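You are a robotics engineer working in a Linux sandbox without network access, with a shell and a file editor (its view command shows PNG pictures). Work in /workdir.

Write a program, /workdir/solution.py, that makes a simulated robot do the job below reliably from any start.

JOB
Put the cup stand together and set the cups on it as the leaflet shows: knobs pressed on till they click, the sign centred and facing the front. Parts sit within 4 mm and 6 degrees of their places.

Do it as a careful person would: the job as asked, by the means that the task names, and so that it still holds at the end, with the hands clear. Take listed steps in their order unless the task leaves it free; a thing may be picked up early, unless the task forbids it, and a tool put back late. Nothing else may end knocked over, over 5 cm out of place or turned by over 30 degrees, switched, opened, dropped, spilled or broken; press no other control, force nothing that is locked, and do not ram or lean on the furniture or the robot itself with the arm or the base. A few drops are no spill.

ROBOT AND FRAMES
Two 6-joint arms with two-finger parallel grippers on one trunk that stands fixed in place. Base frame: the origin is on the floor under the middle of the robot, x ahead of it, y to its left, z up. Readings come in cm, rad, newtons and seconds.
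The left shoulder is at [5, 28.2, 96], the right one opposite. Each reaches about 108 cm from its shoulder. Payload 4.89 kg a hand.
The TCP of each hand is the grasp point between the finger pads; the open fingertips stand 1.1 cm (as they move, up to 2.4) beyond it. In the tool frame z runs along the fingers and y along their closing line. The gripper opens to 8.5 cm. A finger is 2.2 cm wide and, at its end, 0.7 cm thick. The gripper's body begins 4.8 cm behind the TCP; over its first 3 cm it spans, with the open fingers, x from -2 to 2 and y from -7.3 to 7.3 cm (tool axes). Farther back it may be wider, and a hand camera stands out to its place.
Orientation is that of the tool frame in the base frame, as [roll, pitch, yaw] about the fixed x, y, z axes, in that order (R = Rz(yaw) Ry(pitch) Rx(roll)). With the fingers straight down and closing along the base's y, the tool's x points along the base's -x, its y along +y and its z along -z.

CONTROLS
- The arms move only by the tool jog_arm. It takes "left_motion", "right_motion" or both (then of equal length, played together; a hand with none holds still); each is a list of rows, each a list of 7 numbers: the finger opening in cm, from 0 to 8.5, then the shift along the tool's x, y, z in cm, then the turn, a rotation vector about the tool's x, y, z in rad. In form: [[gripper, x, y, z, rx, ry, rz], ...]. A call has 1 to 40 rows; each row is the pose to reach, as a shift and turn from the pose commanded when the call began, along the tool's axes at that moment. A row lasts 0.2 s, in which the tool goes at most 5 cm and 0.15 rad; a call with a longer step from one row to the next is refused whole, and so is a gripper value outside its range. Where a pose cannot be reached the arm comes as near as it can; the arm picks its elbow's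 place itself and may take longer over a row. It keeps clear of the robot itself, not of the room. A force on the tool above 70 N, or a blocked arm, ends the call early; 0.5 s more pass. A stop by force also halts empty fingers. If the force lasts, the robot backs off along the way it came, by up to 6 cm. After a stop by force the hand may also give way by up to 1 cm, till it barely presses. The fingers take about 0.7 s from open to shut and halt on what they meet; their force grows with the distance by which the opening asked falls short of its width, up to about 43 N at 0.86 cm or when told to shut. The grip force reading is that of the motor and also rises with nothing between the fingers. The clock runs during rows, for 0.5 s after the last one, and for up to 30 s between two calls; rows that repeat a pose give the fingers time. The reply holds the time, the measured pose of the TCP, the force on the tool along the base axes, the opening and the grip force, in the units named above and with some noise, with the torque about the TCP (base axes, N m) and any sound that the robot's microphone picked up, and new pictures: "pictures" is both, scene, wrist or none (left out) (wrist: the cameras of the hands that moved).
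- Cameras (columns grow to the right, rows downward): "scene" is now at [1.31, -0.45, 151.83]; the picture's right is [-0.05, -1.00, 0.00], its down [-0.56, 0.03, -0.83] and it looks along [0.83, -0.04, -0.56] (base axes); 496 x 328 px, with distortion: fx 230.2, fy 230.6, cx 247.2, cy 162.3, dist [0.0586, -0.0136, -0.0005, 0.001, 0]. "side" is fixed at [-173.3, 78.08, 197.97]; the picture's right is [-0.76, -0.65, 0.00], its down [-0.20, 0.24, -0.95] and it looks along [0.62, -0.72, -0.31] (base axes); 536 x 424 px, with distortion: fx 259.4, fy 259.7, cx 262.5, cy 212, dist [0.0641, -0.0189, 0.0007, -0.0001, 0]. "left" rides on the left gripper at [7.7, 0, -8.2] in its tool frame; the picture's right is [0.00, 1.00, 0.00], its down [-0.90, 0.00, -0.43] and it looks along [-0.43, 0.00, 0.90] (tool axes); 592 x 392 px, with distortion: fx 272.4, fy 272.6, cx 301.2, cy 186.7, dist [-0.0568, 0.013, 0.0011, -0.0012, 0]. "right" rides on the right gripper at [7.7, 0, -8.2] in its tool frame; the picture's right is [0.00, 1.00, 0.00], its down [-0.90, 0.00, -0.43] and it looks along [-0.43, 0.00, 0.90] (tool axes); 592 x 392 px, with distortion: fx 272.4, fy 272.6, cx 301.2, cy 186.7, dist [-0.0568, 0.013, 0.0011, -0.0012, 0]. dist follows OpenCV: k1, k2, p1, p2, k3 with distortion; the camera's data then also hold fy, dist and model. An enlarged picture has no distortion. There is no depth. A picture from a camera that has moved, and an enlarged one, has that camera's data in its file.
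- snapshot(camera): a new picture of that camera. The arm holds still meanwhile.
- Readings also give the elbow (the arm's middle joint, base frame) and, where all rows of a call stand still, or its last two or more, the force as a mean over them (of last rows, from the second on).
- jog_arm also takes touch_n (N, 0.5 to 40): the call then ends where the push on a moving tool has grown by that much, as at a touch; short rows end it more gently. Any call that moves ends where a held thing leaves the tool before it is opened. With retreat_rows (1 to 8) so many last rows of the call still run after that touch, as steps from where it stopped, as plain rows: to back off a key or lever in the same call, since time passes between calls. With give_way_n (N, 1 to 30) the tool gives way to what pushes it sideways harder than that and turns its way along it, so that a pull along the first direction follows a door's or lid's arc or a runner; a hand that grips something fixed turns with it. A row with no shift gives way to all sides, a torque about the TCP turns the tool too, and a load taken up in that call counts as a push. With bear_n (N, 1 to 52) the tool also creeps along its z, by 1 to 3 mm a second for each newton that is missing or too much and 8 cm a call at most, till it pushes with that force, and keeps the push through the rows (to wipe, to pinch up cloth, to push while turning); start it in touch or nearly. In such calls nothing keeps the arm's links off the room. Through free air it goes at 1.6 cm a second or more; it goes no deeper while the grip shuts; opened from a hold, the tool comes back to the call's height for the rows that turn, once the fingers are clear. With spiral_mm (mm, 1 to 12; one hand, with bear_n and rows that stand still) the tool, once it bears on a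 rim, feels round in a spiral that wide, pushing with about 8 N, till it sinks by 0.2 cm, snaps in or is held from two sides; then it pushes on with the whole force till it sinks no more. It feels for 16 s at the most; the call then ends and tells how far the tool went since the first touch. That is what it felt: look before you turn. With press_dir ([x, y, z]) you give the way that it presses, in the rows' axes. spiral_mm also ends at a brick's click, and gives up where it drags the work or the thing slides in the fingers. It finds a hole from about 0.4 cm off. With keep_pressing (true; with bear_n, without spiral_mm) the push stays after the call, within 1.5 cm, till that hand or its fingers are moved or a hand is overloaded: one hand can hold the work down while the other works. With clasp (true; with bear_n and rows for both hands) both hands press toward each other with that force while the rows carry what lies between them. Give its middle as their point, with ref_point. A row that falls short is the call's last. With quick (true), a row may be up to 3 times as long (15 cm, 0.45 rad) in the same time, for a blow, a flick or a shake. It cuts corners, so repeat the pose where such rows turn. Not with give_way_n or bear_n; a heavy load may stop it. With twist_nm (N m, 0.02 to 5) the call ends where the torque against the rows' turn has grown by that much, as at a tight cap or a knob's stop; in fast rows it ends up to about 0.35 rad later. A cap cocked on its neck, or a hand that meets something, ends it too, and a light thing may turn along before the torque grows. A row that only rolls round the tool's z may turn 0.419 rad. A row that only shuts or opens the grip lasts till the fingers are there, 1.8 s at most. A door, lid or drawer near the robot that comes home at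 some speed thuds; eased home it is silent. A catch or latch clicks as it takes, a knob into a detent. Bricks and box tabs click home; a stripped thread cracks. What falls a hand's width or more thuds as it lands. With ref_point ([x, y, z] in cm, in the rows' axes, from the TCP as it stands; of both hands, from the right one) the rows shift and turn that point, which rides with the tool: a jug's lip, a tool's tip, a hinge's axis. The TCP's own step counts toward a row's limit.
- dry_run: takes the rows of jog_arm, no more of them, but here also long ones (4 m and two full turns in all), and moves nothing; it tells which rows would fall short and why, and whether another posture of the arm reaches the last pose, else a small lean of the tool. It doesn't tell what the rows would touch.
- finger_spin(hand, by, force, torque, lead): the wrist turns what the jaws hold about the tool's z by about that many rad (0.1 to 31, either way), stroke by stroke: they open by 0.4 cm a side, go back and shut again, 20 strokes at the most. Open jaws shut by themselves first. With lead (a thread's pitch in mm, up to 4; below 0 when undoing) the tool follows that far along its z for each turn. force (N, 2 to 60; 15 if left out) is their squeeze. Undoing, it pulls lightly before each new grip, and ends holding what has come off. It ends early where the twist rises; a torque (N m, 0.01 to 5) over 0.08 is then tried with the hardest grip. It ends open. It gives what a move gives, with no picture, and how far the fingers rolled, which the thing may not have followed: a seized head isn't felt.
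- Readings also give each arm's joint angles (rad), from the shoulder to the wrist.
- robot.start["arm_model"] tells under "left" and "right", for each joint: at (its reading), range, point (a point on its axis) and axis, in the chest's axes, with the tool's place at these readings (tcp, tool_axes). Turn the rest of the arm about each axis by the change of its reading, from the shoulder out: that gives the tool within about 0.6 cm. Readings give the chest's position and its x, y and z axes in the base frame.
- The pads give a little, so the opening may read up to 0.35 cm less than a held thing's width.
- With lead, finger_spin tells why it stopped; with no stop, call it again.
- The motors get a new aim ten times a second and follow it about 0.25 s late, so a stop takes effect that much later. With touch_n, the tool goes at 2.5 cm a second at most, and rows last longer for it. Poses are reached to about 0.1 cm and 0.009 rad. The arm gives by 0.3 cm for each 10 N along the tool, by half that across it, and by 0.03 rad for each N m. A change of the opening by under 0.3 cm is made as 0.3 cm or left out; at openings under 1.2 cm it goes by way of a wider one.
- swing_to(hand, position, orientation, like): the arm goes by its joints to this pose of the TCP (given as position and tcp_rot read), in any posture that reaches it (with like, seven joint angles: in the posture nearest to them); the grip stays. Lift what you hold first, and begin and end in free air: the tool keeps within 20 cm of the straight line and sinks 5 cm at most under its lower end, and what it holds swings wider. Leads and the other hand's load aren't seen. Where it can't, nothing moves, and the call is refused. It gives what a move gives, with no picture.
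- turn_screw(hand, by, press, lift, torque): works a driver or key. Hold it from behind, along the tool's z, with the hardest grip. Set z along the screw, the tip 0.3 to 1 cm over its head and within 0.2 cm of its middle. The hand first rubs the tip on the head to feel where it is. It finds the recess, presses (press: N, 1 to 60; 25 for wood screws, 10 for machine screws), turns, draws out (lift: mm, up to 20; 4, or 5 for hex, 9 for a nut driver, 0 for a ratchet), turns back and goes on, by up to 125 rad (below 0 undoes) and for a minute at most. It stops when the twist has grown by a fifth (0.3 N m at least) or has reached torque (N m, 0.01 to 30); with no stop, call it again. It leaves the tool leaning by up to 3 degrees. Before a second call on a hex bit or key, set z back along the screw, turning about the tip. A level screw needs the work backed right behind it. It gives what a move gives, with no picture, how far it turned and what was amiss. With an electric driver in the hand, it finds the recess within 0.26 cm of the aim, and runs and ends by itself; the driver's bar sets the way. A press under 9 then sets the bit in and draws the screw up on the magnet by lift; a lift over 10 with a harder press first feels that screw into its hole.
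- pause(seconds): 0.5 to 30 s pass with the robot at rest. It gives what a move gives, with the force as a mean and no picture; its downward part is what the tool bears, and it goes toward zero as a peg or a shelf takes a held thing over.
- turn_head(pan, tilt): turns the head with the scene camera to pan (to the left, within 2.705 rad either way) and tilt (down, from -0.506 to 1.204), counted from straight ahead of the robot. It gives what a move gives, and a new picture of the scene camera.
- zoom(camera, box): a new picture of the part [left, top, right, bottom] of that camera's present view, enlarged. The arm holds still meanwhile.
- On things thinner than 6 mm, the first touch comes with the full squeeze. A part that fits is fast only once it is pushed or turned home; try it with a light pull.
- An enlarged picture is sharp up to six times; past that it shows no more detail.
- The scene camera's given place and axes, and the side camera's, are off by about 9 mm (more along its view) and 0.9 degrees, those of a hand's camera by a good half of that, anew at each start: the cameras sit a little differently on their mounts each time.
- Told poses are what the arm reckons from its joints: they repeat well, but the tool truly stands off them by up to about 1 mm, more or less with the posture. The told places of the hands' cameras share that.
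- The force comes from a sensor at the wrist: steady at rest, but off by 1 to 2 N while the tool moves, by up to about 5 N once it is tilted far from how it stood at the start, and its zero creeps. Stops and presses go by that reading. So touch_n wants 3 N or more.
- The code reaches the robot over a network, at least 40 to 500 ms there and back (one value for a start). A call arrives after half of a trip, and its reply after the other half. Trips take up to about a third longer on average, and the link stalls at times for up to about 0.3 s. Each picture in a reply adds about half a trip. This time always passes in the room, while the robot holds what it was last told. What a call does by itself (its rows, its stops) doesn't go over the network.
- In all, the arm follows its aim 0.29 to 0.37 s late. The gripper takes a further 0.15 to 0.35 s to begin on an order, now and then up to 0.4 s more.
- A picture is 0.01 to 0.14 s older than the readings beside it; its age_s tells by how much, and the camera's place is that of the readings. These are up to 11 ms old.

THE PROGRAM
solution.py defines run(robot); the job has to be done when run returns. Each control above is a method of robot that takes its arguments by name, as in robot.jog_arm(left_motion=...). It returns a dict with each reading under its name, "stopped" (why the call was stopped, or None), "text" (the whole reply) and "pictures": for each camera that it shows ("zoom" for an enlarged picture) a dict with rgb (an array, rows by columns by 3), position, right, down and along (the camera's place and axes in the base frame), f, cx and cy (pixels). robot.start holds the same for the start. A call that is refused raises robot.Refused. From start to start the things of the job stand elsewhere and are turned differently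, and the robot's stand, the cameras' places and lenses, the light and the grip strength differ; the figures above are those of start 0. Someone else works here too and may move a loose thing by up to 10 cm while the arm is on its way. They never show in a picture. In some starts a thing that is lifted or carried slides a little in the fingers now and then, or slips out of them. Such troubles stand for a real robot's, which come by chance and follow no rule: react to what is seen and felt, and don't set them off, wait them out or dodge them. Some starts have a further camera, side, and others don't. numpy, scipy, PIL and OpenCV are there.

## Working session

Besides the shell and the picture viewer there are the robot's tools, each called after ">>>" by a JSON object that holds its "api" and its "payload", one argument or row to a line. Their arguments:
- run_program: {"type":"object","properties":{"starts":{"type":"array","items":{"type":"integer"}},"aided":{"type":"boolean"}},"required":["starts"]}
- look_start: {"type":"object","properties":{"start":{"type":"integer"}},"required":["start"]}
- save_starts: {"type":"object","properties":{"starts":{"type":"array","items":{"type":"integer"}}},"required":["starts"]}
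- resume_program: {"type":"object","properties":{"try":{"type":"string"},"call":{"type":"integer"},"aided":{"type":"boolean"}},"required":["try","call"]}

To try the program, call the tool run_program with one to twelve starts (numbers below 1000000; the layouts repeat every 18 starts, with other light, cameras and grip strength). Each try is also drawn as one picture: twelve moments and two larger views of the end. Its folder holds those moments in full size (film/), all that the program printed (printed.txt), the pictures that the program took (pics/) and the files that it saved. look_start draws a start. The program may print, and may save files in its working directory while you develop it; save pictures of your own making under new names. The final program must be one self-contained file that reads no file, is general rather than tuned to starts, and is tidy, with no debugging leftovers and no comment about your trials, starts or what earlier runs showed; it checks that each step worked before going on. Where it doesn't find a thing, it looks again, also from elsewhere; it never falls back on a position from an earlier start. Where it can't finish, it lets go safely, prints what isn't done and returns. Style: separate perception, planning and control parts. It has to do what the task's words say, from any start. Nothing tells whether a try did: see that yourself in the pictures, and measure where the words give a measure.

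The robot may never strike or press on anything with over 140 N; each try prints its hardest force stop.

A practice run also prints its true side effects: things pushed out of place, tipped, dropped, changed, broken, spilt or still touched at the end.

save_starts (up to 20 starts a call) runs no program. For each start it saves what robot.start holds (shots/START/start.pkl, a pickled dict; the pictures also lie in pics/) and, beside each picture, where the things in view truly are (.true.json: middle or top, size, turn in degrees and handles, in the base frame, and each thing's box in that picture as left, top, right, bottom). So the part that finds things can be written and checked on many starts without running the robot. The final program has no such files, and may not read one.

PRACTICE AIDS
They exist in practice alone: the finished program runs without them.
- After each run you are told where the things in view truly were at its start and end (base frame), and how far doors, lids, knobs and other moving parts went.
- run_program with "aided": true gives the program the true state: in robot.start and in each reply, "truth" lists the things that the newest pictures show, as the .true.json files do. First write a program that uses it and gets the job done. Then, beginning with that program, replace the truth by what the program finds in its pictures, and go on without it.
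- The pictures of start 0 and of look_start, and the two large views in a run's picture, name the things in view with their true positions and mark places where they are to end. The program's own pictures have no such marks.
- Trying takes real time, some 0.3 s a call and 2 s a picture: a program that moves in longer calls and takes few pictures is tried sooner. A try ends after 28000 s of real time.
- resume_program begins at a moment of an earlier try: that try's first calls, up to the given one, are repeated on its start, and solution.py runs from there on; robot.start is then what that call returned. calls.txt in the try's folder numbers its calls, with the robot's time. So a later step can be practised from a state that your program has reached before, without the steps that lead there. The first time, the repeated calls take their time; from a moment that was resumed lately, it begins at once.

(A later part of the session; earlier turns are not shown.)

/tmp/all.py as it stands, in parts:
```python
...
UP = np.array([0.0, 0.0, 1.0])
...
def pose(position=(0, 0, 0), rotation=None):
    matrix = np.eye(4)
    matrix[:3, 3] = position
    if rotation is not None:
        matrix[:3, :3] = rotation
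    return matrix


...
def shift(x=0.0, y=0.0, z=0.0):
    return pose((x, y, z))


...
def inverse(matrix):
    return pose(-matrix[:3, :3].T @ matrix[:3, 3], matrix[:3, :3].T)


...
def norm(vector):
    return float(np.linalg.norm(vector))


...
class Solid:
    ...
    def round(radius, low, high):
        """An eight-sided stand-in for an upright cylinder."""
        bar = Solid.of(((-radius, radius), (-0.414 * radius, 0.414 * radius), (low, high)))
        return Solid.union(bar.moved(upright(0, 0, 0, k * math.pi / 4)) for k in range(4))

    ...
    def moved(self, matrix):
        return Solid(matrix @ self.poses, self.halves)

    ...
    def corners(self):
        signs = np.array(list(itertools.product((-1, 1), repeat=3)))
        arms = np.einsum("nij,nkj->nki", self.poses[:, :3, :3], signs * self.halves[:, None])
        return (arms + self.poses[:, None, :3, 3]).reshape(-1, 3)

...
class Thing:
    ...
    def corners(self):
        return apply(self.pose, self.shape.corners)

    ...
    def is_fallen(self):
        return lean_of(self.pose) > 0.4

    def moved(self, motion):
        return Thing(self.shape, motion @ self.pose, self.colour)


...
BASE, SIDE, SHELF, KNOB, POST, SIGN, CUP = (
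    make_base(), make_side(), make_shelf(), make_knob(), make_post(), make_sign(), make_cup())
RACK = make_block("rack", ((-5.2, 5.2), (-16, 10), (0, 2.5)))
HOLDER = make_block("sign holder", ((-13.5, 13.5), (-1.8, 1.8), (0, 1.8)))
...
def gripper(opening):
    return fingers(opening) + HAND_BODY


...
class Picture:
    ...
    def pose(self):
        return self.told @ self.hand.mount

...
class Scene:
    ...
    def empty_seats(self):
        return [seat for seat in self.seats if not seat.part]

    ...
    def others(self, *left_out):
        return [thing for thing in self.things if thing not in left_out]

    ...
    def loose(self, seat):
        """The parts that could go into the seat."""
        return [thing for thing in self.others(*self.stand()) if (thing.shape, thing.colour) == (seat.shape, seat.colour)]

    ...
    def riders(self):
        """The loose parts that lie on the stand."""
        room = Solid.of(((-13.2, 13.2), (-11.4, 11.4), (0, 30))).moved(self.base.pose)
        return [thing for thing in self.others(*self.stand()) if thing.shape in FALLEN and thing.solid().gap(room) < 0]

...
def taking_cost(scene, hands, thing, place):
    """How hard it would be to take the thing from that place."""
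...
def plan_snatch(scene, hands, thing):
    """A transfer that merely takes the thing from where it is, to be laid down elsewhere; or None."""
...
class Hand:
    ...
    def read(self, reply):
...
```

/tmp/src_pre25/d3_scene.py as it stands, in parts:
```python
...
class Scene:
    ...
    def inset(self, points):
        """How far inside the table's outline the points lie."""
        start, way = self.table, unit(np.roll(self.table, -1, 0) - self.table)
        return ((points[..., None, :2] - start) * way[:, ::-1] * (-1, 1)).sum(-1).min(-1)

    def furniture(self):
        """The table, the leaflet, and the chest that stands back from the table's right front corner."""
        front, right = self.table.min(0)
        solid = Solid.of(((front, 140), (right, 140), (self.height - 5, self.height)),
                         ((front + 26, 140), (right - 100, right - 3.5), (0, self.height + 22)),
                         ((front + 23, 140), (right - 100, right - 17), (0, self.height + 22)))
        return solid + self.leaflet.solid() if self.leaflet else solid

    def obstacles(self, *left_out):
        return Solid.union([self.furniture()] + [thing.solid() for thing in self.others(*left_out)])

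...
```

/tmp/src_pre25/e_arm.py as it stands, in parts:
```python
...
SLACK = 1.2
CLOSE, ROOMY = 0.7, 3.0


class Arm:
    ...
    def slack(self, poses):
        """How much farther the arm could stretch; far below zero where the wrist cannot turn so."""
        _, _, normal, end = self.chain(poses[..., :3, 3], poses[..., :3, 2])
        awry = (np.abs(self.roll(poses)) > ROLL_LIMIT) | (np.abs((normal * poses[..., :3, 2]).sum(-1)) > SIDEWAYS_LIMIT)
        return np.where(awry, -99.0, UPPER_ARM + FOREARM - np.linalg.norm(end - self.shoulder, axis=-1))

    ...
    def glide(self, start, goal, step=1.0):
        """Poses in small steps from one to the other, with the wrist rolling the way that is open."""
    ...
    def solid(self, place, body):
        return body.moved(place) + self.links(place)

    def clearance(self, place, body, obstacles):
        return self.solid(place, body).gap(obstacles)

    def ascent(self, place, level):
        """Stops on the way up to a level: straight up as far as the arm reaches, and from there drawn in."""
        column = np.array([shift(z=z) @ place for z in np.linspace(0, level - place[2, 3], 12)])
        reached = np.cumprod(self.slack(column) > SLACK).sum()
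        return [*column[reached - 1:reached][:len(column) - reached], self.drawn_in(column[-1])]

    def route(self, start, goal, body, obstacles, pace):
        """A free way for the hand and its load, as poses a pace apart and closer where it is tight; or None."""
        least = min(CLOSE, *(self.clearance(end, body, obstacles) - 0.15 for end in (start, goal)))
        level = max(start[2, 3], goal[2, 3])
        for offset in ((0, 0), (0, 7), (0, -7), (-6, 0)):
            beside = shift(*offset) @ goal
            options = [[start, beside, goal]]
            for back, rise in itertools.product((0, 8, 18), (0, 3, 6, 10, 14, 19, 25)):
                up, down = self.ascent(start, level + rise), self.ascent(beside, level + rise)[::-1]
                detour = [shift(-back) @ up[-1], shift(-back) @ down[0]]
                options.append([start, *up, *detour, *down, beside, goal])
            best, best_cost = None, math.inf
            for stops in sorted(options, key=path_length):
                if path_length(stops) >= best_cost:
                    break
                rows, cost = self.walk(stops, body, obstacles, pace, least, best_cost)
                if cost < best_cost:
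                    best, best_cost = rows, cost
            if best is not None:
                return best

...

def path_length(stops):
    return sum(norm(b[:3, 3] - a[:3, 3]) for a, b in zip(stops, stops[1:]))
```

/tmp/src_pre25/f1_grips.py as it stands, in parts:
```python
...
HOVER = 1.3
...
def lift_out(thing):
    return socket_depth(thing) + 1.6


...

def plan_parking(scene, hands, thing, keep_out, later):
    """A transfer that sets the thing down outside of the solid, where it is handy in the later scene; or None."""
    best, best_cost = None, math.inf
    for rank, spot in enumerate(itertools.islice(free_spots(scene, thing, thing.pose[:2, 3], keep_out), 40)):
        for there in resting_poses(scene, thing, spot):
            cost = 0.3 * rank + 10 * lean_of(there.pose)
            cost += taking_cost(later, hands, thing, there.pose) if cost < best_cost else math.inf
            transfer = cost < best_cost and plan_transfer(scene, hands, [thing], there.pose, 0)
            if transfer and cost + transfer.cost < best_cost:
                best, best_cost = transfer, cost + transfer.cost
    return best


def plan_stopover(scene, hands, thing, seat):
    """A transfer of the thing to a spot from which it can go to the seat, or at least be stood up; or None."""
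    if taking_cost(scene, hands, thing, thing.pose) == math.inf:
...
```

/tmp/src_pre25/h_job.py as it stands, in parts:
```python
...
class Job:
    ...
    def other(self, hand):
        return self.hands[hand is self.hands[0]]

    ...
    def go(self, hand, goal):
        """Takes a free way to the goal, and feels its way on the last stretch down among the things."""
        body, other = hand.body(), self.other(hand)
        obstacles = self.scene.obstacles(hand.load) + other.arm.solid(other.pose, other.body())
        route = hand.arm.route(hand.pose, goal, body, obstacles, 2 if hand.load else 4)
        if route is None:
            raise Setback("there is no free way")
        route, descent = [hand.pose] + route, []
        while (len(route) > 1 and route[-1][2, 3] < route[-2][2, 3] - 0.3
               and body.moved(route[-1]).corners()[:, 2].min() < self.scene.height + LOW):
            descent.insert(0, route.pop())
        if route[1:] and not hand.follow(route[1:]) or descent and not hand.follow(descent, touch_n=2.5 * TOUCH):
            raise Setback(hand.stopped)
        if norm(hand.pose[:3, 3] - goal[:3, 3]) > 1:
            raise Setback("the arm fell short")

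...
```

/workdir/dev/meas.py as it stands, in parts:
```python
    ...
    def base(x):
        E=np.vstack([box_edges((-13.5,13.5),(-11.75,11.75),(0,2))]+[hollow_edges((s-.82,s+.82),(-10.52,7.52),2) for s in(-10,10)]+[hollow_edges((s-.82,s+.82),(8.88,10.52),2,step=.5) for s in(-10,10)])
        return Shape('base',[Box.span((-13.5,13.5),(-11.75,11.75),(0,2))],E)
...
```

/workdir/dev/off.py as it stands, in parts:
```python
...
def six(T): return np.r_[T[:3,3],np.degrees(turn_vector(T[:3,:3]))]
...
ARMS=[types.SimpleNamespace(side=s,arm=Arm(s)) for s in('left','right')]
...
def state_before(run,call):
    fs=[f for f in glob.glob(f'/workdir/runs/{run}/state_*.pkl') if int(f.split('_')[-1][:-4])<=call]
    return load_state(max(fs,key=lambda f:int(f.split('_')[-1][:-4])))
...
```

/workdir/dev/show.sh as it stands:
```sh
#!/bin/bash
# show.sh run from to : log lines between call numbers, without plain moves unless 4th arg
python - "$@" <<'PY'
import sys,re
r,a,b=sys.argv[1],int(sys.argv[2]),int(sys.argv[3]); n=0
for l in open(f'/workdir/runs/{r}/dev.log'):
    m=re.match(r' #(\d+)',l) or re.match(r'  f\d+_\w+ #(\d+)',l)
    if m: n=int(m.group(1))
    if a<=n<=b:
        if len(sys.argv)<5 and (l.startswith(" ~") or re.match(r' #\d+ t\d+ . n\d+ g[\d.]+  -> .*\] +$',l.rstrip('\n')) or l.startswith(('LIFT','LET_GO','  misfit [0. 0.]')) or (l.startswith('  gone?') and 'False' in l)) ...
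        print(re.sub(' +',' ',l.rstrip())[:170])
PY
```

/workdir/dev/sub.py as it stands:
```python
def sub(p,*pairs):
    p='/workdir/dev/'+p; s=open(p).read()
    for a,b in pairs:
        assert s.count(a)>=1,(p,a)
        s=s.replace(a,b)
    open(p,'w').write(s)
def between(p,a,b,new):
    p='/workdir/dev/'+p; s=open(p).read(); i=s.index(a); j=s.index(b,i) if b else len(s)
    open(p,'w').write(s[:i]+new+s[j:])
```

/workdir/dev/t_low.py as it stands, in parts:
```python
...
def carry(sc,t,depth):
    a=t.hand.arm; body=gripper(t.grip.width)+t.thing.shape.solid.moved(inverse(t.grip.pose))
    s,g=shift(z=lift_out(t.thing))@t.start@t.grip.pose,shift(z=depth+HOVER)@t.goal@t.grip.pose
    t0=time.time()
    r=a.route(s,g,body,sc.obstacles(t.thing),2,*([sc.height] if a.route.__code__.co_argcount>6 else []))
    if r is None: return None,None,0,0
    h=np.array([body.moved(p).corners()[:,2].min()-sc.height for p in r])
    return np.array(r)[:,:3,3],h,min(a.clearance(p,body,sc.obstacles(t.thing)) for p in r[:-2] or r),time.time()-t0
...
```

View /tmp/low_a.png

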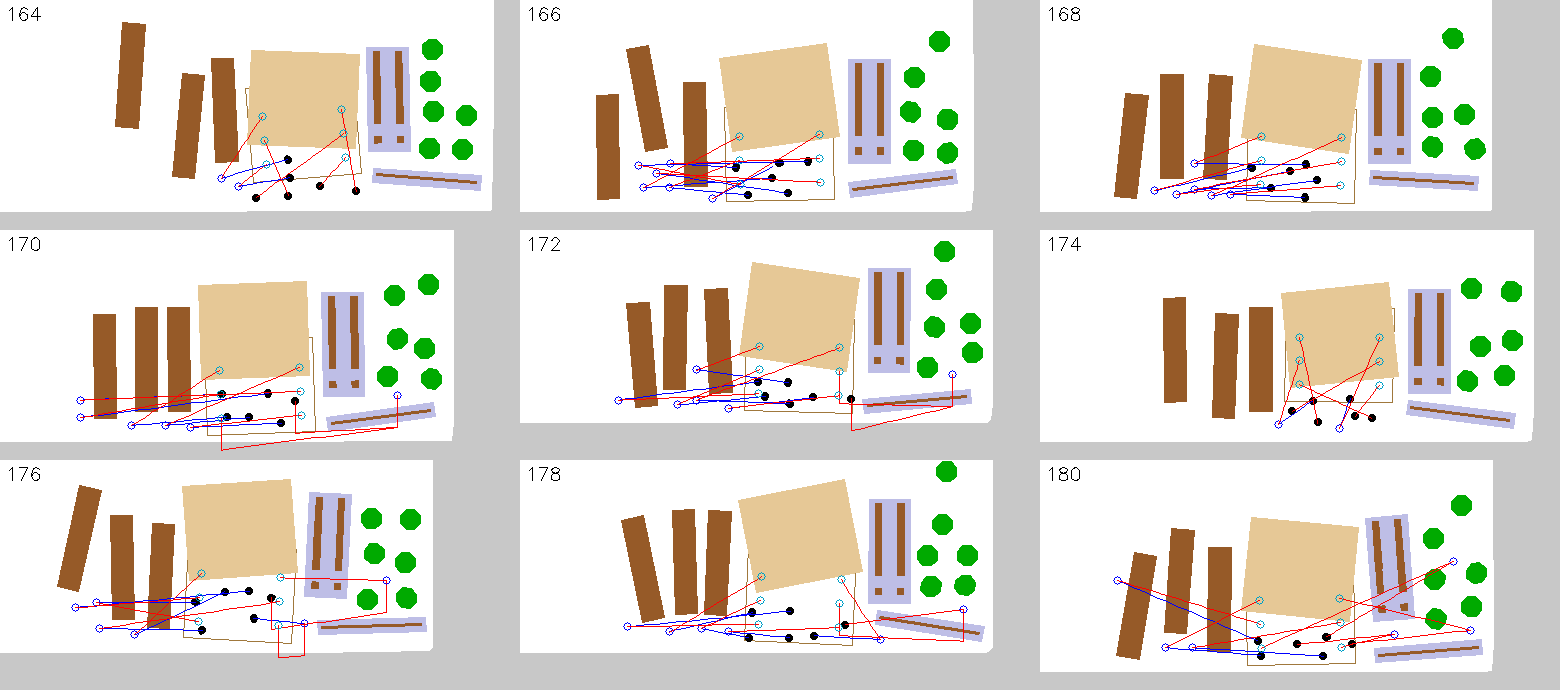

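```bash
cd /workdir && cat > /tmp/e1.py <<'E'
exec(open('/workdir/dev/sub.py').read())
between('src/e_arm.py','    def route(self, start','def path_length', '''    def outlines(self, start, goal, shares):
        """Lists of stops from one pose to the other.  Each stays low for a share of the way before it goes up and over."""
        yield [start, goal]
        level, hop = max(start[2, 3], goal[2, 3]), shift(z=HOP) @ start
        for rise, share in itertools.product((0, HOP, 3, 6, 10, 14, 19, 25), shares):
            lead = [hop, shift(*share * (goal - start)[:2, 3]) @ hop] if share else [start]
            up, down = self.ascent(lead[-1], level + rise), self.ascent(goal, level + rise)[::-1]
            for back in (0, 8, 18):
                yield [start, *lead, *up, shift(-back) @ up[-1], shift(-back) @ down[0], *down, goal]

    def route(self, start, goal, body, obstacles, pace, hazard=None):
        """A free way for the hand and its load, as poses a pace apart and closer where it is tight; or None.

        With a load, hazard tells how bad it would be to lose it at given points.
        """
        def plain_cost(stops):
            points = np.array(stops)[:, :3, 3] - hang * UP
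            lengths = np.linalg.norm(np.diff(points, axis=0), axis=1)
            return lengths @ (1 + hazard(np.linspace(points[:-1], points[1:], 8)).mean(0)) if hazard else lengths.sum()

        hang = start[2, 3] - body.moved(start).corners()[:, 2].min()
        least = min(CLOSE, *(self.clearance(end, body, obstacles) - 0.15 for end in (start, goal)))
        for offset in ((0, 0), (0, 7), (0, -7), (-6, 0)):
            outlines = self.outlines(start, shift(*offset) @ goal, (0, 0.3, 0.5, 0.7) if hazard else (0,))
            best, best_cost = None, math.inf
            for cost, stops in sorted(((plain_cost(stops), stops + [goal]) for stops in outlines), key=lambda entry: entry[0]):
                if cost >= best_cost:
                    break
                rows, tightness = self.walk(stops, body, obstacles, pace, least, best_cost - cost)
                if cost + tightness < best_cost:
                    best, best_cost = rows, cost + tightness
            if best is not None:
                return best

    def walk(self, stops, body, obstacles, pace, least, budget):
        """Paces out a path through the stops, and tells the cost of its tightness."""
        rows, cost = [], 0.0
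        gap = self.clearance(stops[0], body, obstacles)
        for start, goal in zip(stops, stops[1:]):
            if np.allclose(start, goal):
                continue
            poses, k = self.glide(start, goal), -1
            if self.slack(poses).min() < min(SLACK, *self.slack(np.array([stops[0], stops[-1]]))) - 0.4:
                return None, math.inf
            while k < len(poses) - 1:
                stride = int(np.clip(gap, 1, pace))
                k = min(k + stride, len(poses) - 1)
                gap = self.clearance(poses[k], body, obstacles)
                cost += 2 * stride * max(0.0, ROOMY - gap) ** 2
                if gap < least or cost >= budget:
                    return None, math.inf
                rows.append(poses[k])
        return rows, cost


''')
between('src/e_arm.py','\n\ndef path_length',None,'')
sub('src/e_arm.py',('CLOSE, ROOMY = 0.7, 3.0\n','CLOSE, ROOMY = 0.7, 3.0\nHOP = 1.5\n'))
sub('src/d3_scene.py',('    def furniture(self):','''    def hazard(self, points):
        """How bad it would be if a part fell from these points: the higher and the nearer to the table's edge, the worse."""
        height = points[..., 2] - self.height
        return 0.015 * height ** 2 + 0.4 * np.maximum(3 + height / 2 - self.inset(points), 0)

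    def furniture(self):'''))
sub('src/h_job.py',('''        route = hand.arm.route(hand.pose, goal, body, obstacles, 2 if hand.load else 4)
''','''        route = hand.arm.route(hand.pose, goal, body, obstacles, *((2, self.scene.hazard) if hand.load else (4,)))
'''))
sub('src/f1_grips.py',('def plan_parking(scene','''def carrying_cost(scene, transfer):
    """How much would be at stake on the way, should the part slip."""
    thing, grip, hold = transfer.thing, transfer.grip, inverse(transfer.grip.pose)
    start, goal = shift(z=lift_out(thing)) @ transfer.start @ grip.pose, shift(z=HOVER) @ transfer.goal @ grip.pose
    body = gripper(grip.width) + thing.shape.solid.moved(hold)
    route = transfer.hand.arm.route(start, goal, body, scene.obstacles(thing), 2, scene.hazard)
    return math.inf if route is None else 0.4 * scene.hazard((np.array(route) @ hold)[:, :3, 3]).sum()


def plan_parking(scene'''),('''            if transfer and cost + transfer.cost < best_cost:
                best, best_cost = transfer, cost + transfer.cost
    return best


def plan_stopover''','''            if transfer and cost + transfer.cost < best_cost:
                cost += transfer.cost + carrying_cost(scene, transfer)
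                best, best_cost = (transfer, cost) if cost < best_cost else (best, best_cost)
    return best


def plan_stopover'''))
sub('t_low.py',("*([sc.height] if a.route.__code__.co_argcount>6 else [])","sc.hazard"))
E
python /tmp/e1.py; tail -5 dev/src/e_arm.py; (python dev/t_low.py all a > /tmp/la.txt & python dev/t_low.py all b > /tmp/lb.txt; wait); cat /tmp/la.txt /tmp/lb.txt
```

```text
                cost += 2 * stride * max(0.0, ROOMY - gap) ** 2
                if gap < least or cost >= budget:
                    return None, math.inf
                rows.append(poses[k])
        return rows, cost
Still running in the background as job /tmp/bash_jobs.1000/8c8c0c328508 (pid 12891).
```

```bash
cat /tmp/la.txt /tmp/lb.txt
```

```text
164 p4/4 p4/4 si6/6 si14/23 sh4/18 sh11/17 sh12/16 kn11/15 kn12/16 kn10/11 kn9/11 kn8/9 kn8/9 po13/19 po7/14 si13/21 cu12/15 cu13/17 cu10/12 cu9/10 cu8/8 cu7/7 54 s
166 p4/4 p4/4 p3/3 p4/4 p4/4 p4/4 si6/6 si13/23 sh4/18 sh13/17 sh6/16 kn5/15 kn12/15 kn8/11 kn4/13 kn6/8 kn9/11 po13/19 po8/14 si13/21 cu12/17 cu4/15 cu4/13 cu5/10 cu9/10 cu8/8 91 s
168 p4/4 p4/4 p4/4 p6/6 p4/4 p3/3 si6/6 si14/23 sh4/18 sh11/17 sh6/16 kn7/15 kn11/15 kn5/13 kn5/11 kn8/9 kn8/9 po13/19 po7/18 si13/21 cu4/17 cu4/17 cu10/13 cu5/10 cu9/10 cu8/8 92 s
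170 p4/4 p4/4 p4/4 p4/4 p4/4 p4/4 si6/6 si14/23 sh4/18 sh6/17 sh12/16 kn5/15 kn11/15 kn4/11 kn4/11 kn8/9 kn9/11 po13/19 po12/14 si13/21 cu4/17 cu5/17 cu4/13 cu4/13 cu9/10 cu8/8 123 s
172 p4/4 p4/4 p4/4 p4/4 p6/6 p4/4 si6/6 si13/23 sh4/18 sh13/17 sh6/16 kn9/16 kn11/15 kn5/13 kn9/11 kn8/9 kn8/11 po13/19 po7/18 si13/21 cu4/14 cu5/15 cu4/13 cu5/10 cu4/10 cu7/8 126 s
174 p4/4 p4/4 si6/6 si14/23 sh4/18 sh10/13 sh12/16 kn11/15 kn11/15 kn11/13 kn10/13 kn8/9 kn8/9 po13/19 po6/6 si13/21 cu11/14 cu5/15 cu4/12 cu5/12 cu4/10 cu6/7 68 s
176 p4/4 p3/3 p4/4 p4/4 p4/4 p4/4 si7/7 si14/23 sh13/18 sh6/17 sh4/16 kn7/15 kn11/16 kn5/13 kn5/13 kn7/8 kn5/11 po13/18 po7/18 si13/21 cu4/17 cu5/17 cu4/13 cu4/13 cu8/8 cu5/8 95 s
178 p4/4 p4/4 p4/4 p4/4 p4/4 p4/4 si6/6 si13/23 sh12/18 sh4/17 sh7/16 kn4/15 kn11/15 kn7/11 kn11/13 kn4/8 kn9/11 po13/19 po7/18 si13/21 cu10/14 cu12/15 cu10/13 cu4/10 cu9/10 cu8/8 92 s
180 p4/4 p4/4 p6/6 p2/2 p4/4 p4/4 si6/6 si14/23 sh4/18 sh11/17 sh6/16 kn7/16 kn11/15 kn5/13 kn5/13 kn8/11 kn8/14 po13/19 po7/18 si13/21 cu4/17 cu4/17 cu4/13 cu4/10 cu8/8 cu5/8 126 s
tpark 46 top,early,rows,gap,time: mean [8.5 8.5 8.5 8.5 8.5] max [20.53 20.53 20.53 20.53 20.53] min gap 1.9
p 46 top,early,rows,gap,time: mean [ 4.46  4.35 19.07  2.03  0.3 ] max [ 6.    5.9  38.    2.95  0.67] min gap 1.2
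si 27 top,early,rows,gap,time: mean [16.52 10.73 28.63  1.63  0.32] max [23.1  14.1  34.    2.6   0.65] min gap 0.48
sh 27 top,early,rows,gap,time: mean [16.87  7.9  45.33  2.    0.39] max [17.7  12.9  57.    2.61  0.71] min gap 1.5
kn 54 top,early,rows,gap,time: mean [12.26  7.94 25.56  1.55  0.23] max [16.2  12.24 43.    2.59  0.85] min gap 0.52
po 18 top,early,rows,gap,time: mean [16.97 10.19 68.56  1.22  1.51] max [18.66 13.2  89.    1.4   7.56] min gap 0.73
cu 54 top,early,rows,gap,time: mean [12.09  6.58 41.    1.04  0.7 ] max [16.7  12.59 60.    2.18  1.41] min gap 0.52
165 p4/4 p3/3 p4/4 p4/4 p4/4 p4/4 si14/23 si13/23 sh13/18 sh6/17 sh4/16 kn4/15 kn11/15 kn4/13 kn4/13 kn5/8 kn9/11 po13/18 po7/18 si13/21 cu11/14 cu5/17 cu10/12 cu5/10 cu8/8 cu5/10 121 s
167 p4/4 p4/4 p4/4 p4/4 p4/4 p4/4 si6/6 si14/23 sh4/18 sh6/17 sh10/16 kn7/16 kn10/16 kn4/11 kn5/13 kn4/8 kn5/14 po13/19 po7/18 si13/21 cu11/14 cu5/15 cu10/13 cu4/13 cu9/10 cu5/8 149 s
169 p2/3 p4/4 p4/4 p4/4 p4/4 p4/4 si9/10 si14/23 sh4/18 sh13/17 sh5/16 kn5/15 kn11/15 kn6/13 kn9/11 kn4/8 kn10/11 po12/19 po12/14 si13/21 cu11/14 cu4/17 cu10/13 cu5/13 cu9/10 cu8/8 124 s
171 p4/4 p4/4 p5/6 p4/6 p3/3 si14/23 si5/6 sh4/18 sh5/17 sh5/16 kn11/16 kn6/16 kn6/17 kn11/17 kn9/11 kn13/18 po13/18 po6/18 si13/21 cu11/14 cu5/15 cu8/10 cu5/12 cu8/8 cu8/8 100 s
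173 p4/4 p4/4 p4/4 si6/6 si14/23 sh12/18 sh4/17 sh12/16 kn5/15 kn11/15 kn5/13 kn9/11 kn8/9 kn7/8 po13/18 po6/18 si13/21 cu5/17 cu4/17 cu10/12 cu9/10 cu9/10 cu8/8 82 s
175 p4/4 p4/4 p4/4 p6/6 p5/6 si14/23 si6/6 sh5/18 sh4/17 sh4/16 kn12/15 kn7/16 kn13/17 kn5/17 kn10/11 kn9/14 po13/18 po6/18 si13/21 cu11/14 cu10/14 cu9/10 cu4/13 cu8/8 cu8/8 110 s
177 p4/4 p4/4 p4/4 p4/4 p6/6 p4/4 si6/6 si14/23 sh6/18 sh10/17 sh4/16 kn5/15 kn10/16 kn5/11 kn8/13 kn5/8 kn8/14 po13/18 po7/18 si13/21 cu11/14 cu5/15 cu4/13 cu9/10 cu4/10 cu8/8 110 s
179 p4/4 p4/4 p4/4 p3/3 p4/4 p4/4 si6/6 si14/23 sh6/18 sh11/17 sh4/16 kn5/15 kn11/15 kn8/13 kn4/13 kn8/9 kn8/9 po13/19 po7/18 si13/21 cu12/17 cu5/17 cu4/13 cu4/13 cu9/10 cu8/8 86 s
181 p4/4 p4/4 p4/4 p3/3 p4/4 si6/6 si14/23 sh13/18 sh6/17 sh4/16 kn10/16 kn12/15 kn5/11 kn9/13 kn8/9 kn11/14 po13/18 po7/18 si13/21 cu4/17 cu10/15 cu11/13 cu9/10 cu9/10 cu8/8 84 s
tpark 48 top,early,rows,gap,time: mean [9.47 9.47 9.47 9.47 9.47] max [26.92 26.92 26.92 26.92 26.92] min gap 1.3
p 48 top,early,rows,gap,time: mean [ 4.49  4.34 19.77  1.89  0.35] max [ 6.    5.9  35.    3.19  0.95] min gap 1.04
si 27 top,early,rows,gap,time: mean [17.28 11.15 33.56  1.7   0.41] max [23.1  14.1  57.    2.57  1.33] min gap 0.8
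sh 27 top,early,rows,gap,time: mean [17.03  7.02 41.37  2.03  0.42] max [17.7 12.9 55.   2.8  1.4] min gap 1.2
kn 54 top,early,rows,gap,time: mean [13.05  7.72 27.98  1.61  0.28] max [17.7  12.9  46.    2.8   0.84] min gap 0.78
po 18 top,early,rows,gap,time: mean [17.97 10.02 67.22  1.3   1.25] max [18.67 13.2  91.    1.4   2.73] min gap 0.71
cu 54 top,early,rows,gap,time: mean [11.98  7.54 40.5   1.02  0.75] max [16.7  11.91 68.    2.29  1.48] min gap 0.52
```

View /tmp/low_a.png

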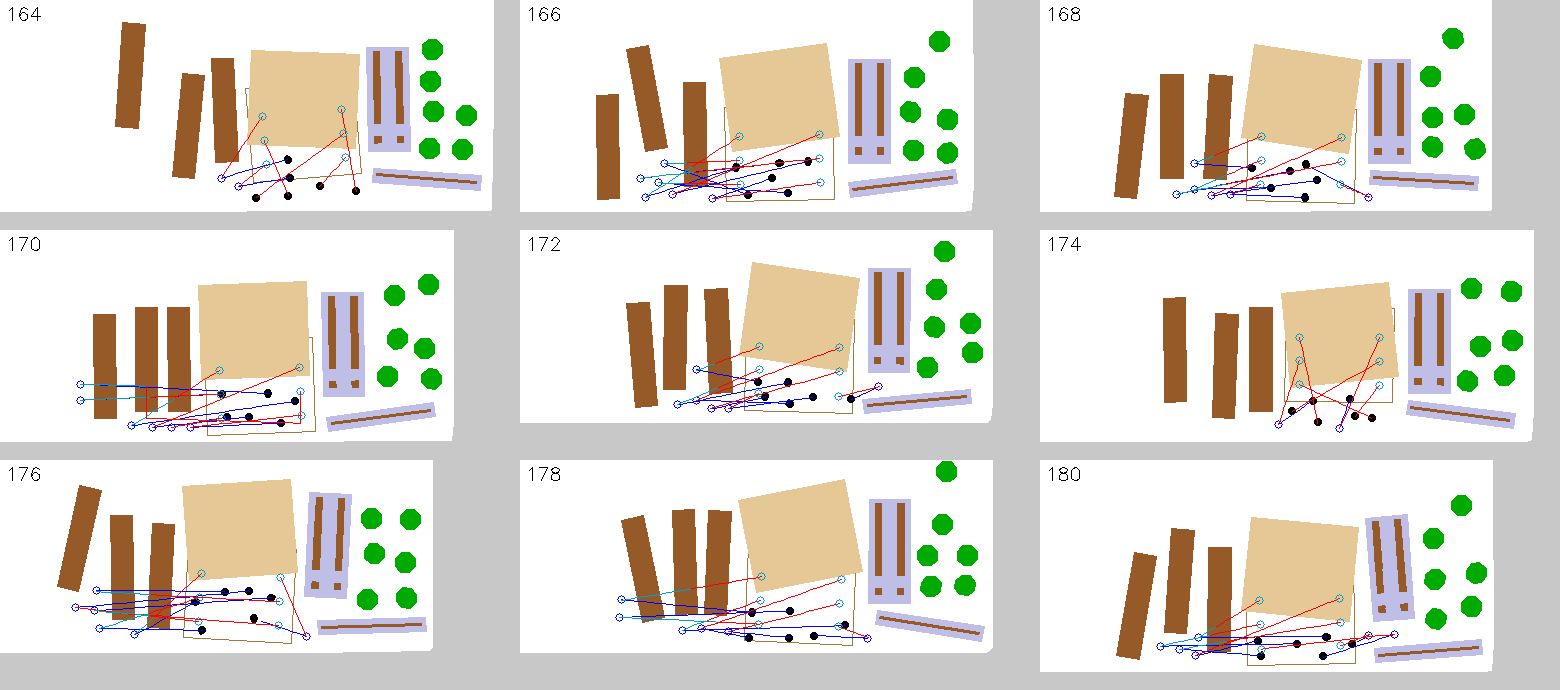

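```bash
cd /workdir && cat > /tmp/e2.py <<'E'
exec(open('/workdir/dev/sub.py').read())
sub('src/e_arm.py',('''    def outlines(self, start, goal, shares):
        """Lists of stops from one pose to the other.  Each stays low for a share of the way before it goes up and over."""
        yield [start, goal]
        level, hop = max(start[2, 3], goal[2, 3]), shift(z=HOP) @ start
        for rise, share in itertools.product((0, HOP, 3, 6, 10, 14, 19, 25), shares):
''','''    def outlines(self, start, goal, laden):
        """Lists of stops from one pose to the other.  A load may stay low for a share of the way, and comes in from above."""
        yield [start, goal]
        level, hop = max(start[2, 3], goal[2, 3] + ROOMY * laden), shift(z=HOP) @ start
        for rise, share in itertools.product((0, HOP, 3, 6, 10, 14, 19, 25), (0, 0.3, 0.5, 0.7) if laden else (0,)):
'''),("(0, 0.3, 0.5, 0.7) if hazard else (0,))\n            best","hazard is not None)\n            best"))
sub('src/d3_scene.py',("0.015 * height ** 2 + 0.4 *","0.008 * height ** 2 + 0.2 *"))
sub('src/f1_grips.py',("else 0.4 * scene.hazard","else 0.8 * scene.hazard"))
E
python /tmp/e2.py; (timeout 560 python dev/t_low.py all 164 170 176 180 > /tmp/la.txt & timeout 560 python dev/t_low.py all 165 171 175 181 > /tmp/lb.txt; wait); cat /tmp/la.txt /tmp/lb.txt
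```

```text
164 p6/6 p6/6 si6/6 si14/25 sh4/17 sh11/17 sh13/18 kn12/18 kn13/18 kn11/14 kn11/14 kn9/11 kn9/11 po12/17 po7/20 si13/24 cu13/17 cu13/17 cu11/13 cu11/13 cu9/10 cu9/10 50 s
170 p4/4 p6/6 p6/6 p6/6 p4/4 p4/4 si6/6 si13/25 sh4/17 sh6/17 sh12/18 kn5/18 kn12/18 kn5/11 kn4/16 kn9/11 kn9/12 po12/17 po12/16 si13/24 cu13/17 cu5/17 cu10/13 cu5/13 cu9/10 cu9/10 116 s
176 p4/4 p4/4 p4/4 p2/3 p4/4 p4/6 si7/8 si14/25 sh13/17 sh6/17 sh4/18 kn7/18 kn12/18 kn4/14 kn5/14 kn5/11 kn8/12 po12/16 po7/20 si13/24 cu13/17 cu13/17 cu10/13 cu5/13 cu9/10 cu5/10 78 s
180 p4/4 p4/4 p6/6 p2/2 p4/4 p4/4 si6/6 si14/25 sh4/17 sh11/17 sh6/18 kn7/18 kn12/18 kn5/14 kn5/14 kn8/12 kn8/14 po12/17 po8/16 si13/24 cu13/17 cu4/17 cu11/13 cu4/15 cu9/10 cu5/10 100 s
tpark 20 top,early,rows,gap,time: mean [8.64 8.64 8.64 8.64 8.64] max [17.22 17.22 17.22 17.22 17.22] min gap 2.8
p 20 top,early,rows,gap,time: mean [ 4.71  4.48 18.6   2.21  0.24] max [ 5.8   5.71 30.    3.1   0.35] min gap 0.89
si 12 top,early,rows,gap,time: mean [18.56 10.93 29.75  1.99  0.28] max [25.3  13.74 36.    2.57  0.52] min gap 0.5
sh 12 top,early,rows,gap,time: mean [17.2   7.95 44.5   2.36  0.27] max [17.7  12.86 59.    3.92  0.52] min gap 1.73
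kn 24 top,early,rows,gap,time: mean [14.45  8.24 26.79  1.84  0.17] max [17.7  12.9  40.    2.93  0.35] min gap 0.52
po 8 top,early,rows,gap,time: mean [17.5  10.47 62.75  1.33  0.82] max [20.36 12.36 92.    1.4   1.41] min gap 0.83
cu 24 top,early,rows,gap,time: mean [13.26  8.94 37.88  1.12  0.5 ] max [16.7  12.59 50.    2.3   0.67] min gap 0.52
165 p4/4 p4/4 p4/4 p4/4 p4/4 p4/4 si13/20 si13/20 sh13/17 sh6/17 sh4/18 kn4/18 kn12/18 kn4/14 kn4/14 kn5/8 kn10/12 po12/16 po8/16 si13/24 cu13/17 cu5/17 cu11/13 cu5/15 cu9/10 cu5/10 112 s
171 p6/6 p6/6 p4/4 p4/6 p4/4 si14/25 si6/6 sh4/17 sh11/16 sh5/18 kn12/18 kn12/18 kn6/17 kn6/17 kn11/17 kn13/17 po12/16 po6/16 si13/24 cu13/17 cu13/17 cu10/13 cu5/13 cu9/10 cu9/10 92 s
175 p6/6 p6/6 p4/4 p6/6 p5/6 si14/25 si6/8 sh5/17 sh4/17 sh4/18 kn13/18 kn6/18 kn13/17 kn13/17 kn6/17 kn9/17 po12/16 po6/16 si13/24 cu13/17 cu11/17 cu11/13 cu9/13 cu9/10 cu9/10 99 s
181 p6/6 p4/6 p6/6 p4/4 p6/6 si6/6 si14/25 sh13/17 sh6/17 sh4/18 kn10/18 kn13/18 kn5/14 kn9/14 kn10/12 kn11/14 po13/20 po8/16 si13/24 cu13/17 cu11/17 cu11/13 cu12/15 cu9/10 cu9/10 84 s
tpark 21 top,early,rows,gap,time: mean [9.82 9.82 9.82 9.82 9.82] max [18.97 18.97 18.97 18.97 18.97] min gap 3.43
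p 21 top,early,rows,gap,time: mean [ 5.11  4.82 21.05  2.14  0.27] max [ 5.8   5.71 38.    2.87  0.44] min gap 1.23
si 12 top,early,rows,gap,time: mean [19.31 11.45 40.5   1.99  0.33] max [25.3  13.74 60.    2.57  0.56] min gap 0.8
sh 12 top,early,rows,gap,time: mean [17.07  6.8  37.    2.26  0.26] max [17.7  12.59 50.    2.8   0.48] min gap 1.98
kn 24 top,early,rows,gap,time: mean [15.82  9.02 31.25  2.16  0.2 ] max [17.7  12.9  45.    4.3   0.38] min gap 0.94
po 8 top,early,rows,gap,time: mean [16.81  9.95 67.88  1.4   0.87] max [20.37 13.44 79.    1.4   1.49] min gap 1.4
cu 24 top,early,rows,gap,time: mean [13.32  9.48 38.88  1.14  0.51] max [16.7  12.59 63.    2.3   1.05] min gap 0.52
```

```bash
cd /workdir && dev/show.sh 024_start171 396 440 | cut -c1-210; echo; dev/show.sh 024_start172 350 385 | cut -c1-180 | grep -v "^ f0.*_\(cup\|knob\|shelf\) "
```

```text
 f082_post #397 sup 0.96/0.91 n 78 d [ 0.11 0.07 0. 0. 0. -0.13] OK
 #399 t1134 r n7 g3.3 {'touch_n': 5.0} -> [ 73.61 -28.36 90.45] op 3.33 F [0.5, -0.5, -0.7] T [0.12, 0.06, 0.03]
 #404 t1160 r n14 g0.0 {'touch_n': 12.5} -> [84.7 5.41 94.46] op 1.61 F [-0.1, -0.8, 0.3] T [0.1, -0.08, 0.04] stopped in row 14 (right hand): TOUCH
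SETBACK stopped in row 14 (right hand): the force on the tool changed by as much as was asked; the commanded pose now lies on the row's line, as far along as the tool got
LAY_DOWN
PUT_DOWN [ 73.67 -28.23 73.46]
 #409 t1182 r n7 g0.0 {'touch_n': 12.5} -> [ 73.74 -28.38 95.02] op 1.61 F [1.0, -1.1, 0.8] T [0.21, 0.08, 0.04] stopped in row 7 (right hand): TOUCH
SETBACK stopped in row 7 (right hand): the force on the tool changed by as much as was asked; the commanded pose now lies on the row's line, as far along as the tool got
LAY_DOWN
 #411 t1195 r n6 g0.0 {'touch_n': 12.5} -> [73.97 14.71 93.05] op 1.61 F [0.9, -1.1, -0.9] T [0.19, 0.12, 0.05]
 #412 t1197 r n14 g0.0 {'touch_n': 5.0} -> [73.97 14.7 92.61] op 1.61 F [1.0, -1.3, 0.0] T [0.19, 0.11, 0.05] stopped in row 4 (right hand): TOUCH
LOOK_AGAIN
 f083_base #425 sup 0.87/0.86 n 2356 d [-0.07 -0.01 0. 0. 0. 0.1 ] OK
 f084_rack #425 sup 0.94/0.88 n 336 d [ 0.01 -0.01 0. 0. 0. -0.03] OK
 f085_signholder #425 sup 0.61/0.54 n 485 d [-0. 0.01 0. 0. 0. 0.05] OK
 f086_cup #425 sup 0.93/0.92 n 148 d [-0.03 -0.07 0. 0. 0. -1.45] OK
 f087_cup #425 sup 0.69/0.60 n 153 d [-0.01 -0.01 0. 0. 0. -3.39] OK
 f088_cup #425 sup 0.87/0.79 n 175 d [-0.03 0.03 0. 0. 0. 2.34] OK
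 f089_cup #425 sup 0.88/0.87 n 173 d [-0.02 -0.01 0. 0. 0. 0.75] OK
 f090_cup #425 sup 0.67/0.62 n 181 d [-0.05 0.03 0. 0. 0. -2.32] OK
 f091_cup #425 sup 0.80/0.76 n 178 d [-0.03 -0.04 0. 0. 0. 2.59] OK
SEARCH
FIND_STRAYS post [-10. 9.7 0.4]
 f092_post #432 sup 0.99/0.97 n 288 d [-0.02 -0.04 -0.03 0.1 0.06 0.88] OK
 f093_post #432 sup 0.99/0.97 n 288 d [ 0. 0. -0. 0. -0. 0.] OK
 identify post [74.11 14.88 72.99 -0.15 -0.18 86.87] -> [74.15 14.85 72.95 -0.11 -0.05 87.76] True
 face 0.33604034781455994
 f094_sign #435 sup 1.00/1.00 n 110 d [-0.01 0. 0. 0. 0. -0.02] OK
 things 23 missing [] empty 8
FILL post [10. 9.7 0.4]
BRING post left cost 1.6 grip [-0. 0.09 17.09] tilt 0.15 post [10. 9.7 0.4]
TAKE post left cost 1.6 grip [-0. 0.09 17.09] tilt 0.15
 f095_post #438 sup 1.00/1.00 n 90 d [-0. 0.05 0. -0. -0. 0.11] OK
 #440 t1289 l n6 g3.3 {'touch_n': 5.0} -> [74.01 14.88 90.06] op 3.2 F [-0.7, -1.0, 1.3] T [0.14, -0.05, 0.03]

 #353 t922 r n2 g0.0 {'touch_n': 12.5} -> [75.17 2.5 83.29] op 1.77 F [0.6, 0.9, -0.1] T [-0.12, 0.08, 0.04]
LINE_UP knob [-10. -7.5 5.4]
 f086_heldknob #354 sup 1.00/1.00 n 8 d [-0.06 0. -0. -0. -0.01 0. ] OK
 f087_base #354 sup 0.94/0.93 n 63 d [ 0.06 -0.06 0. 0. 0. 0.04] OK
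INSERT knob [-10. -7.5 5.4]
 #356 t929 r n31 g0.0 {'touch_n': 5.0} -> [75.11 2.45 81.07] op 1.77 F [2.0, 0.9, 1.2] T [-0.13, 0.15, 0.04] stopped in row 22 (right hand): TOUCH
 #357 t931 r n7 g0.0 {'bear_n': 20} -> [75.14 2.49 80.77] op 1.77 F [-1.1, -1.9, 20.4] T [-0.19, 0.22, -0.02] {'heard': 'snap'}
 SEATED knob right True 2 [-0.01 0.09 -0.22] toolx [-0. -1. 0.]
FILL knob [10. -7.5 5.4]
SETBACK a knob lies where it cannot be taken well
LAY_DOWN
LAY_DOWN
LOOK_AGAIN
 f088_base #369 sup 0.87/0.86 n 2531 d [-0.12 0.16 0. 0. 0. 0.12] OK
 f089_rack #369 sup 0.84/0.78 n 688 d [ 0.16 -0.02 0. 0. 0. -0.48] OK
 f090_signholder #369 sup 0.65/0.60 n 449 d [ 0.07 -0.11 0. 0. 0. 0.31] OK
SEARCH
FIND_STRAYS knob [-10. 4.5 12.4]
 identify knob [ 67.64 -17.74 72.93 0.71 -3.04 1.05] -> [ 67.53 -17.77 72.95 0.34 -1.71 6.18] True
 face 0.327057421207428
 f099_sign #377 sup 1.00/1.00 n 110 d [-0.1 0.07 0. 0. 0. -0.34] OK
 things 23 missing [] empty 10
FILL knob [10. -7.5 5.4]
BRING knob right cost 3.2 grip [0. 0. 2.64] tilt 0.00 knob [10. -7.5 5.4]
TAKE knob right cost 3.2 grip [0. 0. 2.64] tilt 0.00
 #379 t997 r n10 g3.5 {'touch_n': 12.5} -> [ 67.48 -17.77 80.11] op 3.53 F [0.7, 1.1, -0.6] T [-0.17, 0.08, 0.03]
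 f100_knob #380 sup 1.00/1.00 n 24 d [ 0.03 -0.03 -0. -0.1 -0.01 -3.19] OK
 #382 t1000 r n6 g3.5 {'touch_n': 5.0} -> [ 67.5 -17.83 75.67] op 3.53 F [0.2, 1.1, 0.1] T [-0.17, 0.02, 0.02]
```

```bash
cd /workdir && cat > /tmp/k9.py <<'E'
exec(open('/workdir/dev/off.py').read())
for call in (359,378):
    sc,h=state_before('024_start172',call)
    seat=sc.empty_seats()[0]; print(seat.name,seat.pose[:3,3],six(sc.base.pose))
    for k in sc.loose(seat): print(six(k.pose),k.is_fallen(),k in sc.riders(),taking_cost(sc,ARMS,k,k.pose),[(o.name,round(k.solid().gap(o.solid()),2)) for o in sc.others(k) if k.solid().gap(o.solid())<4], plan_snatch(sc,ARMS,k) is not None)
    print([ (t.name,six(t.pose)) for t in sc.things if t.shape in (SIGN,HOLDER,RACK)], sc.riders())
E
python /tmp/k9.py; grep -n "SET_ASIDE\|PUT_DOWN" runs/024_start172/dev.log | cut -c1-100
```

```text
knob [10.  -7.5  5.4] [ 82.53  -7.57  72.95  -0.    -0.   -90.4 ]
[ 67.48 -17.8   74.65  -1.33 178.77   1.34] True False inf [('base', 2.28), ('side', 3.56), ('shelf', 3.82)] False
[('rack', array([ 92.44, -30.1 ,  72.95,   0.  ,   0.  , -89.99])), ('sign holder', array([ 69.21, -37.23,  72.95,   0.  ,   0.  , -84.57])), ('sign', array([ 69.38, -37.11,  73.55,   0.  ,   0.  , -85.03]))] []
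knob [10.  -7.5  5.4] [ 82.7   -7.45  72.95  -0.    -0.   -90.28]
[ 67.53 -17.77  72.95   0.34  -1.71   6.18] False False 0.10492121402802372 [('base', 2.43), ('side', 3.71)] True
[('rack', array([ 92.42, -30.26,  72.95,  -0.  ,  -0.  , -90.47])), ('sign holder', array([ 69.1 , -37.31,  72.95,   0.  ,   0.  , -84.26])), ('sign', array([ 69.33, -37.08,  73.55,   0.  ,   0.  , -85.07]))] []
30:SET_ASIDE knob right cost 0.4 grip [0.   0.   2.64] tilt 0.00
40:PUT_DOWN [69.6  18.   72.95]
49:SET_ASIDE knob right cost 0.8 grip [0.   0.   2.64] tilt 0.00
58:PUT_DOWN [ 76.   -46.    72.95]
67:SET_ASIDE knob right cost 0.1 grip [0.   0.   2.64] tilt 0.00
118:SET_ASIDE knob right cost 0.1 grip [0.   0.   2.64] tilt 0.00
128:PUT_DOWN [68.    8.   72.95]
139:SET_ASIDE knob left cost 0.1 grip [0.   0.   2.64] tilt 0.00
150:PUT_DOWN [67.2  -4.8  72.95]
161:SET_ASIDE knob right cost 0.2 grip [0.   0.   2.64] tilt 0.00
172:PUT_DOWN [67.2   2.8  72.95]
```

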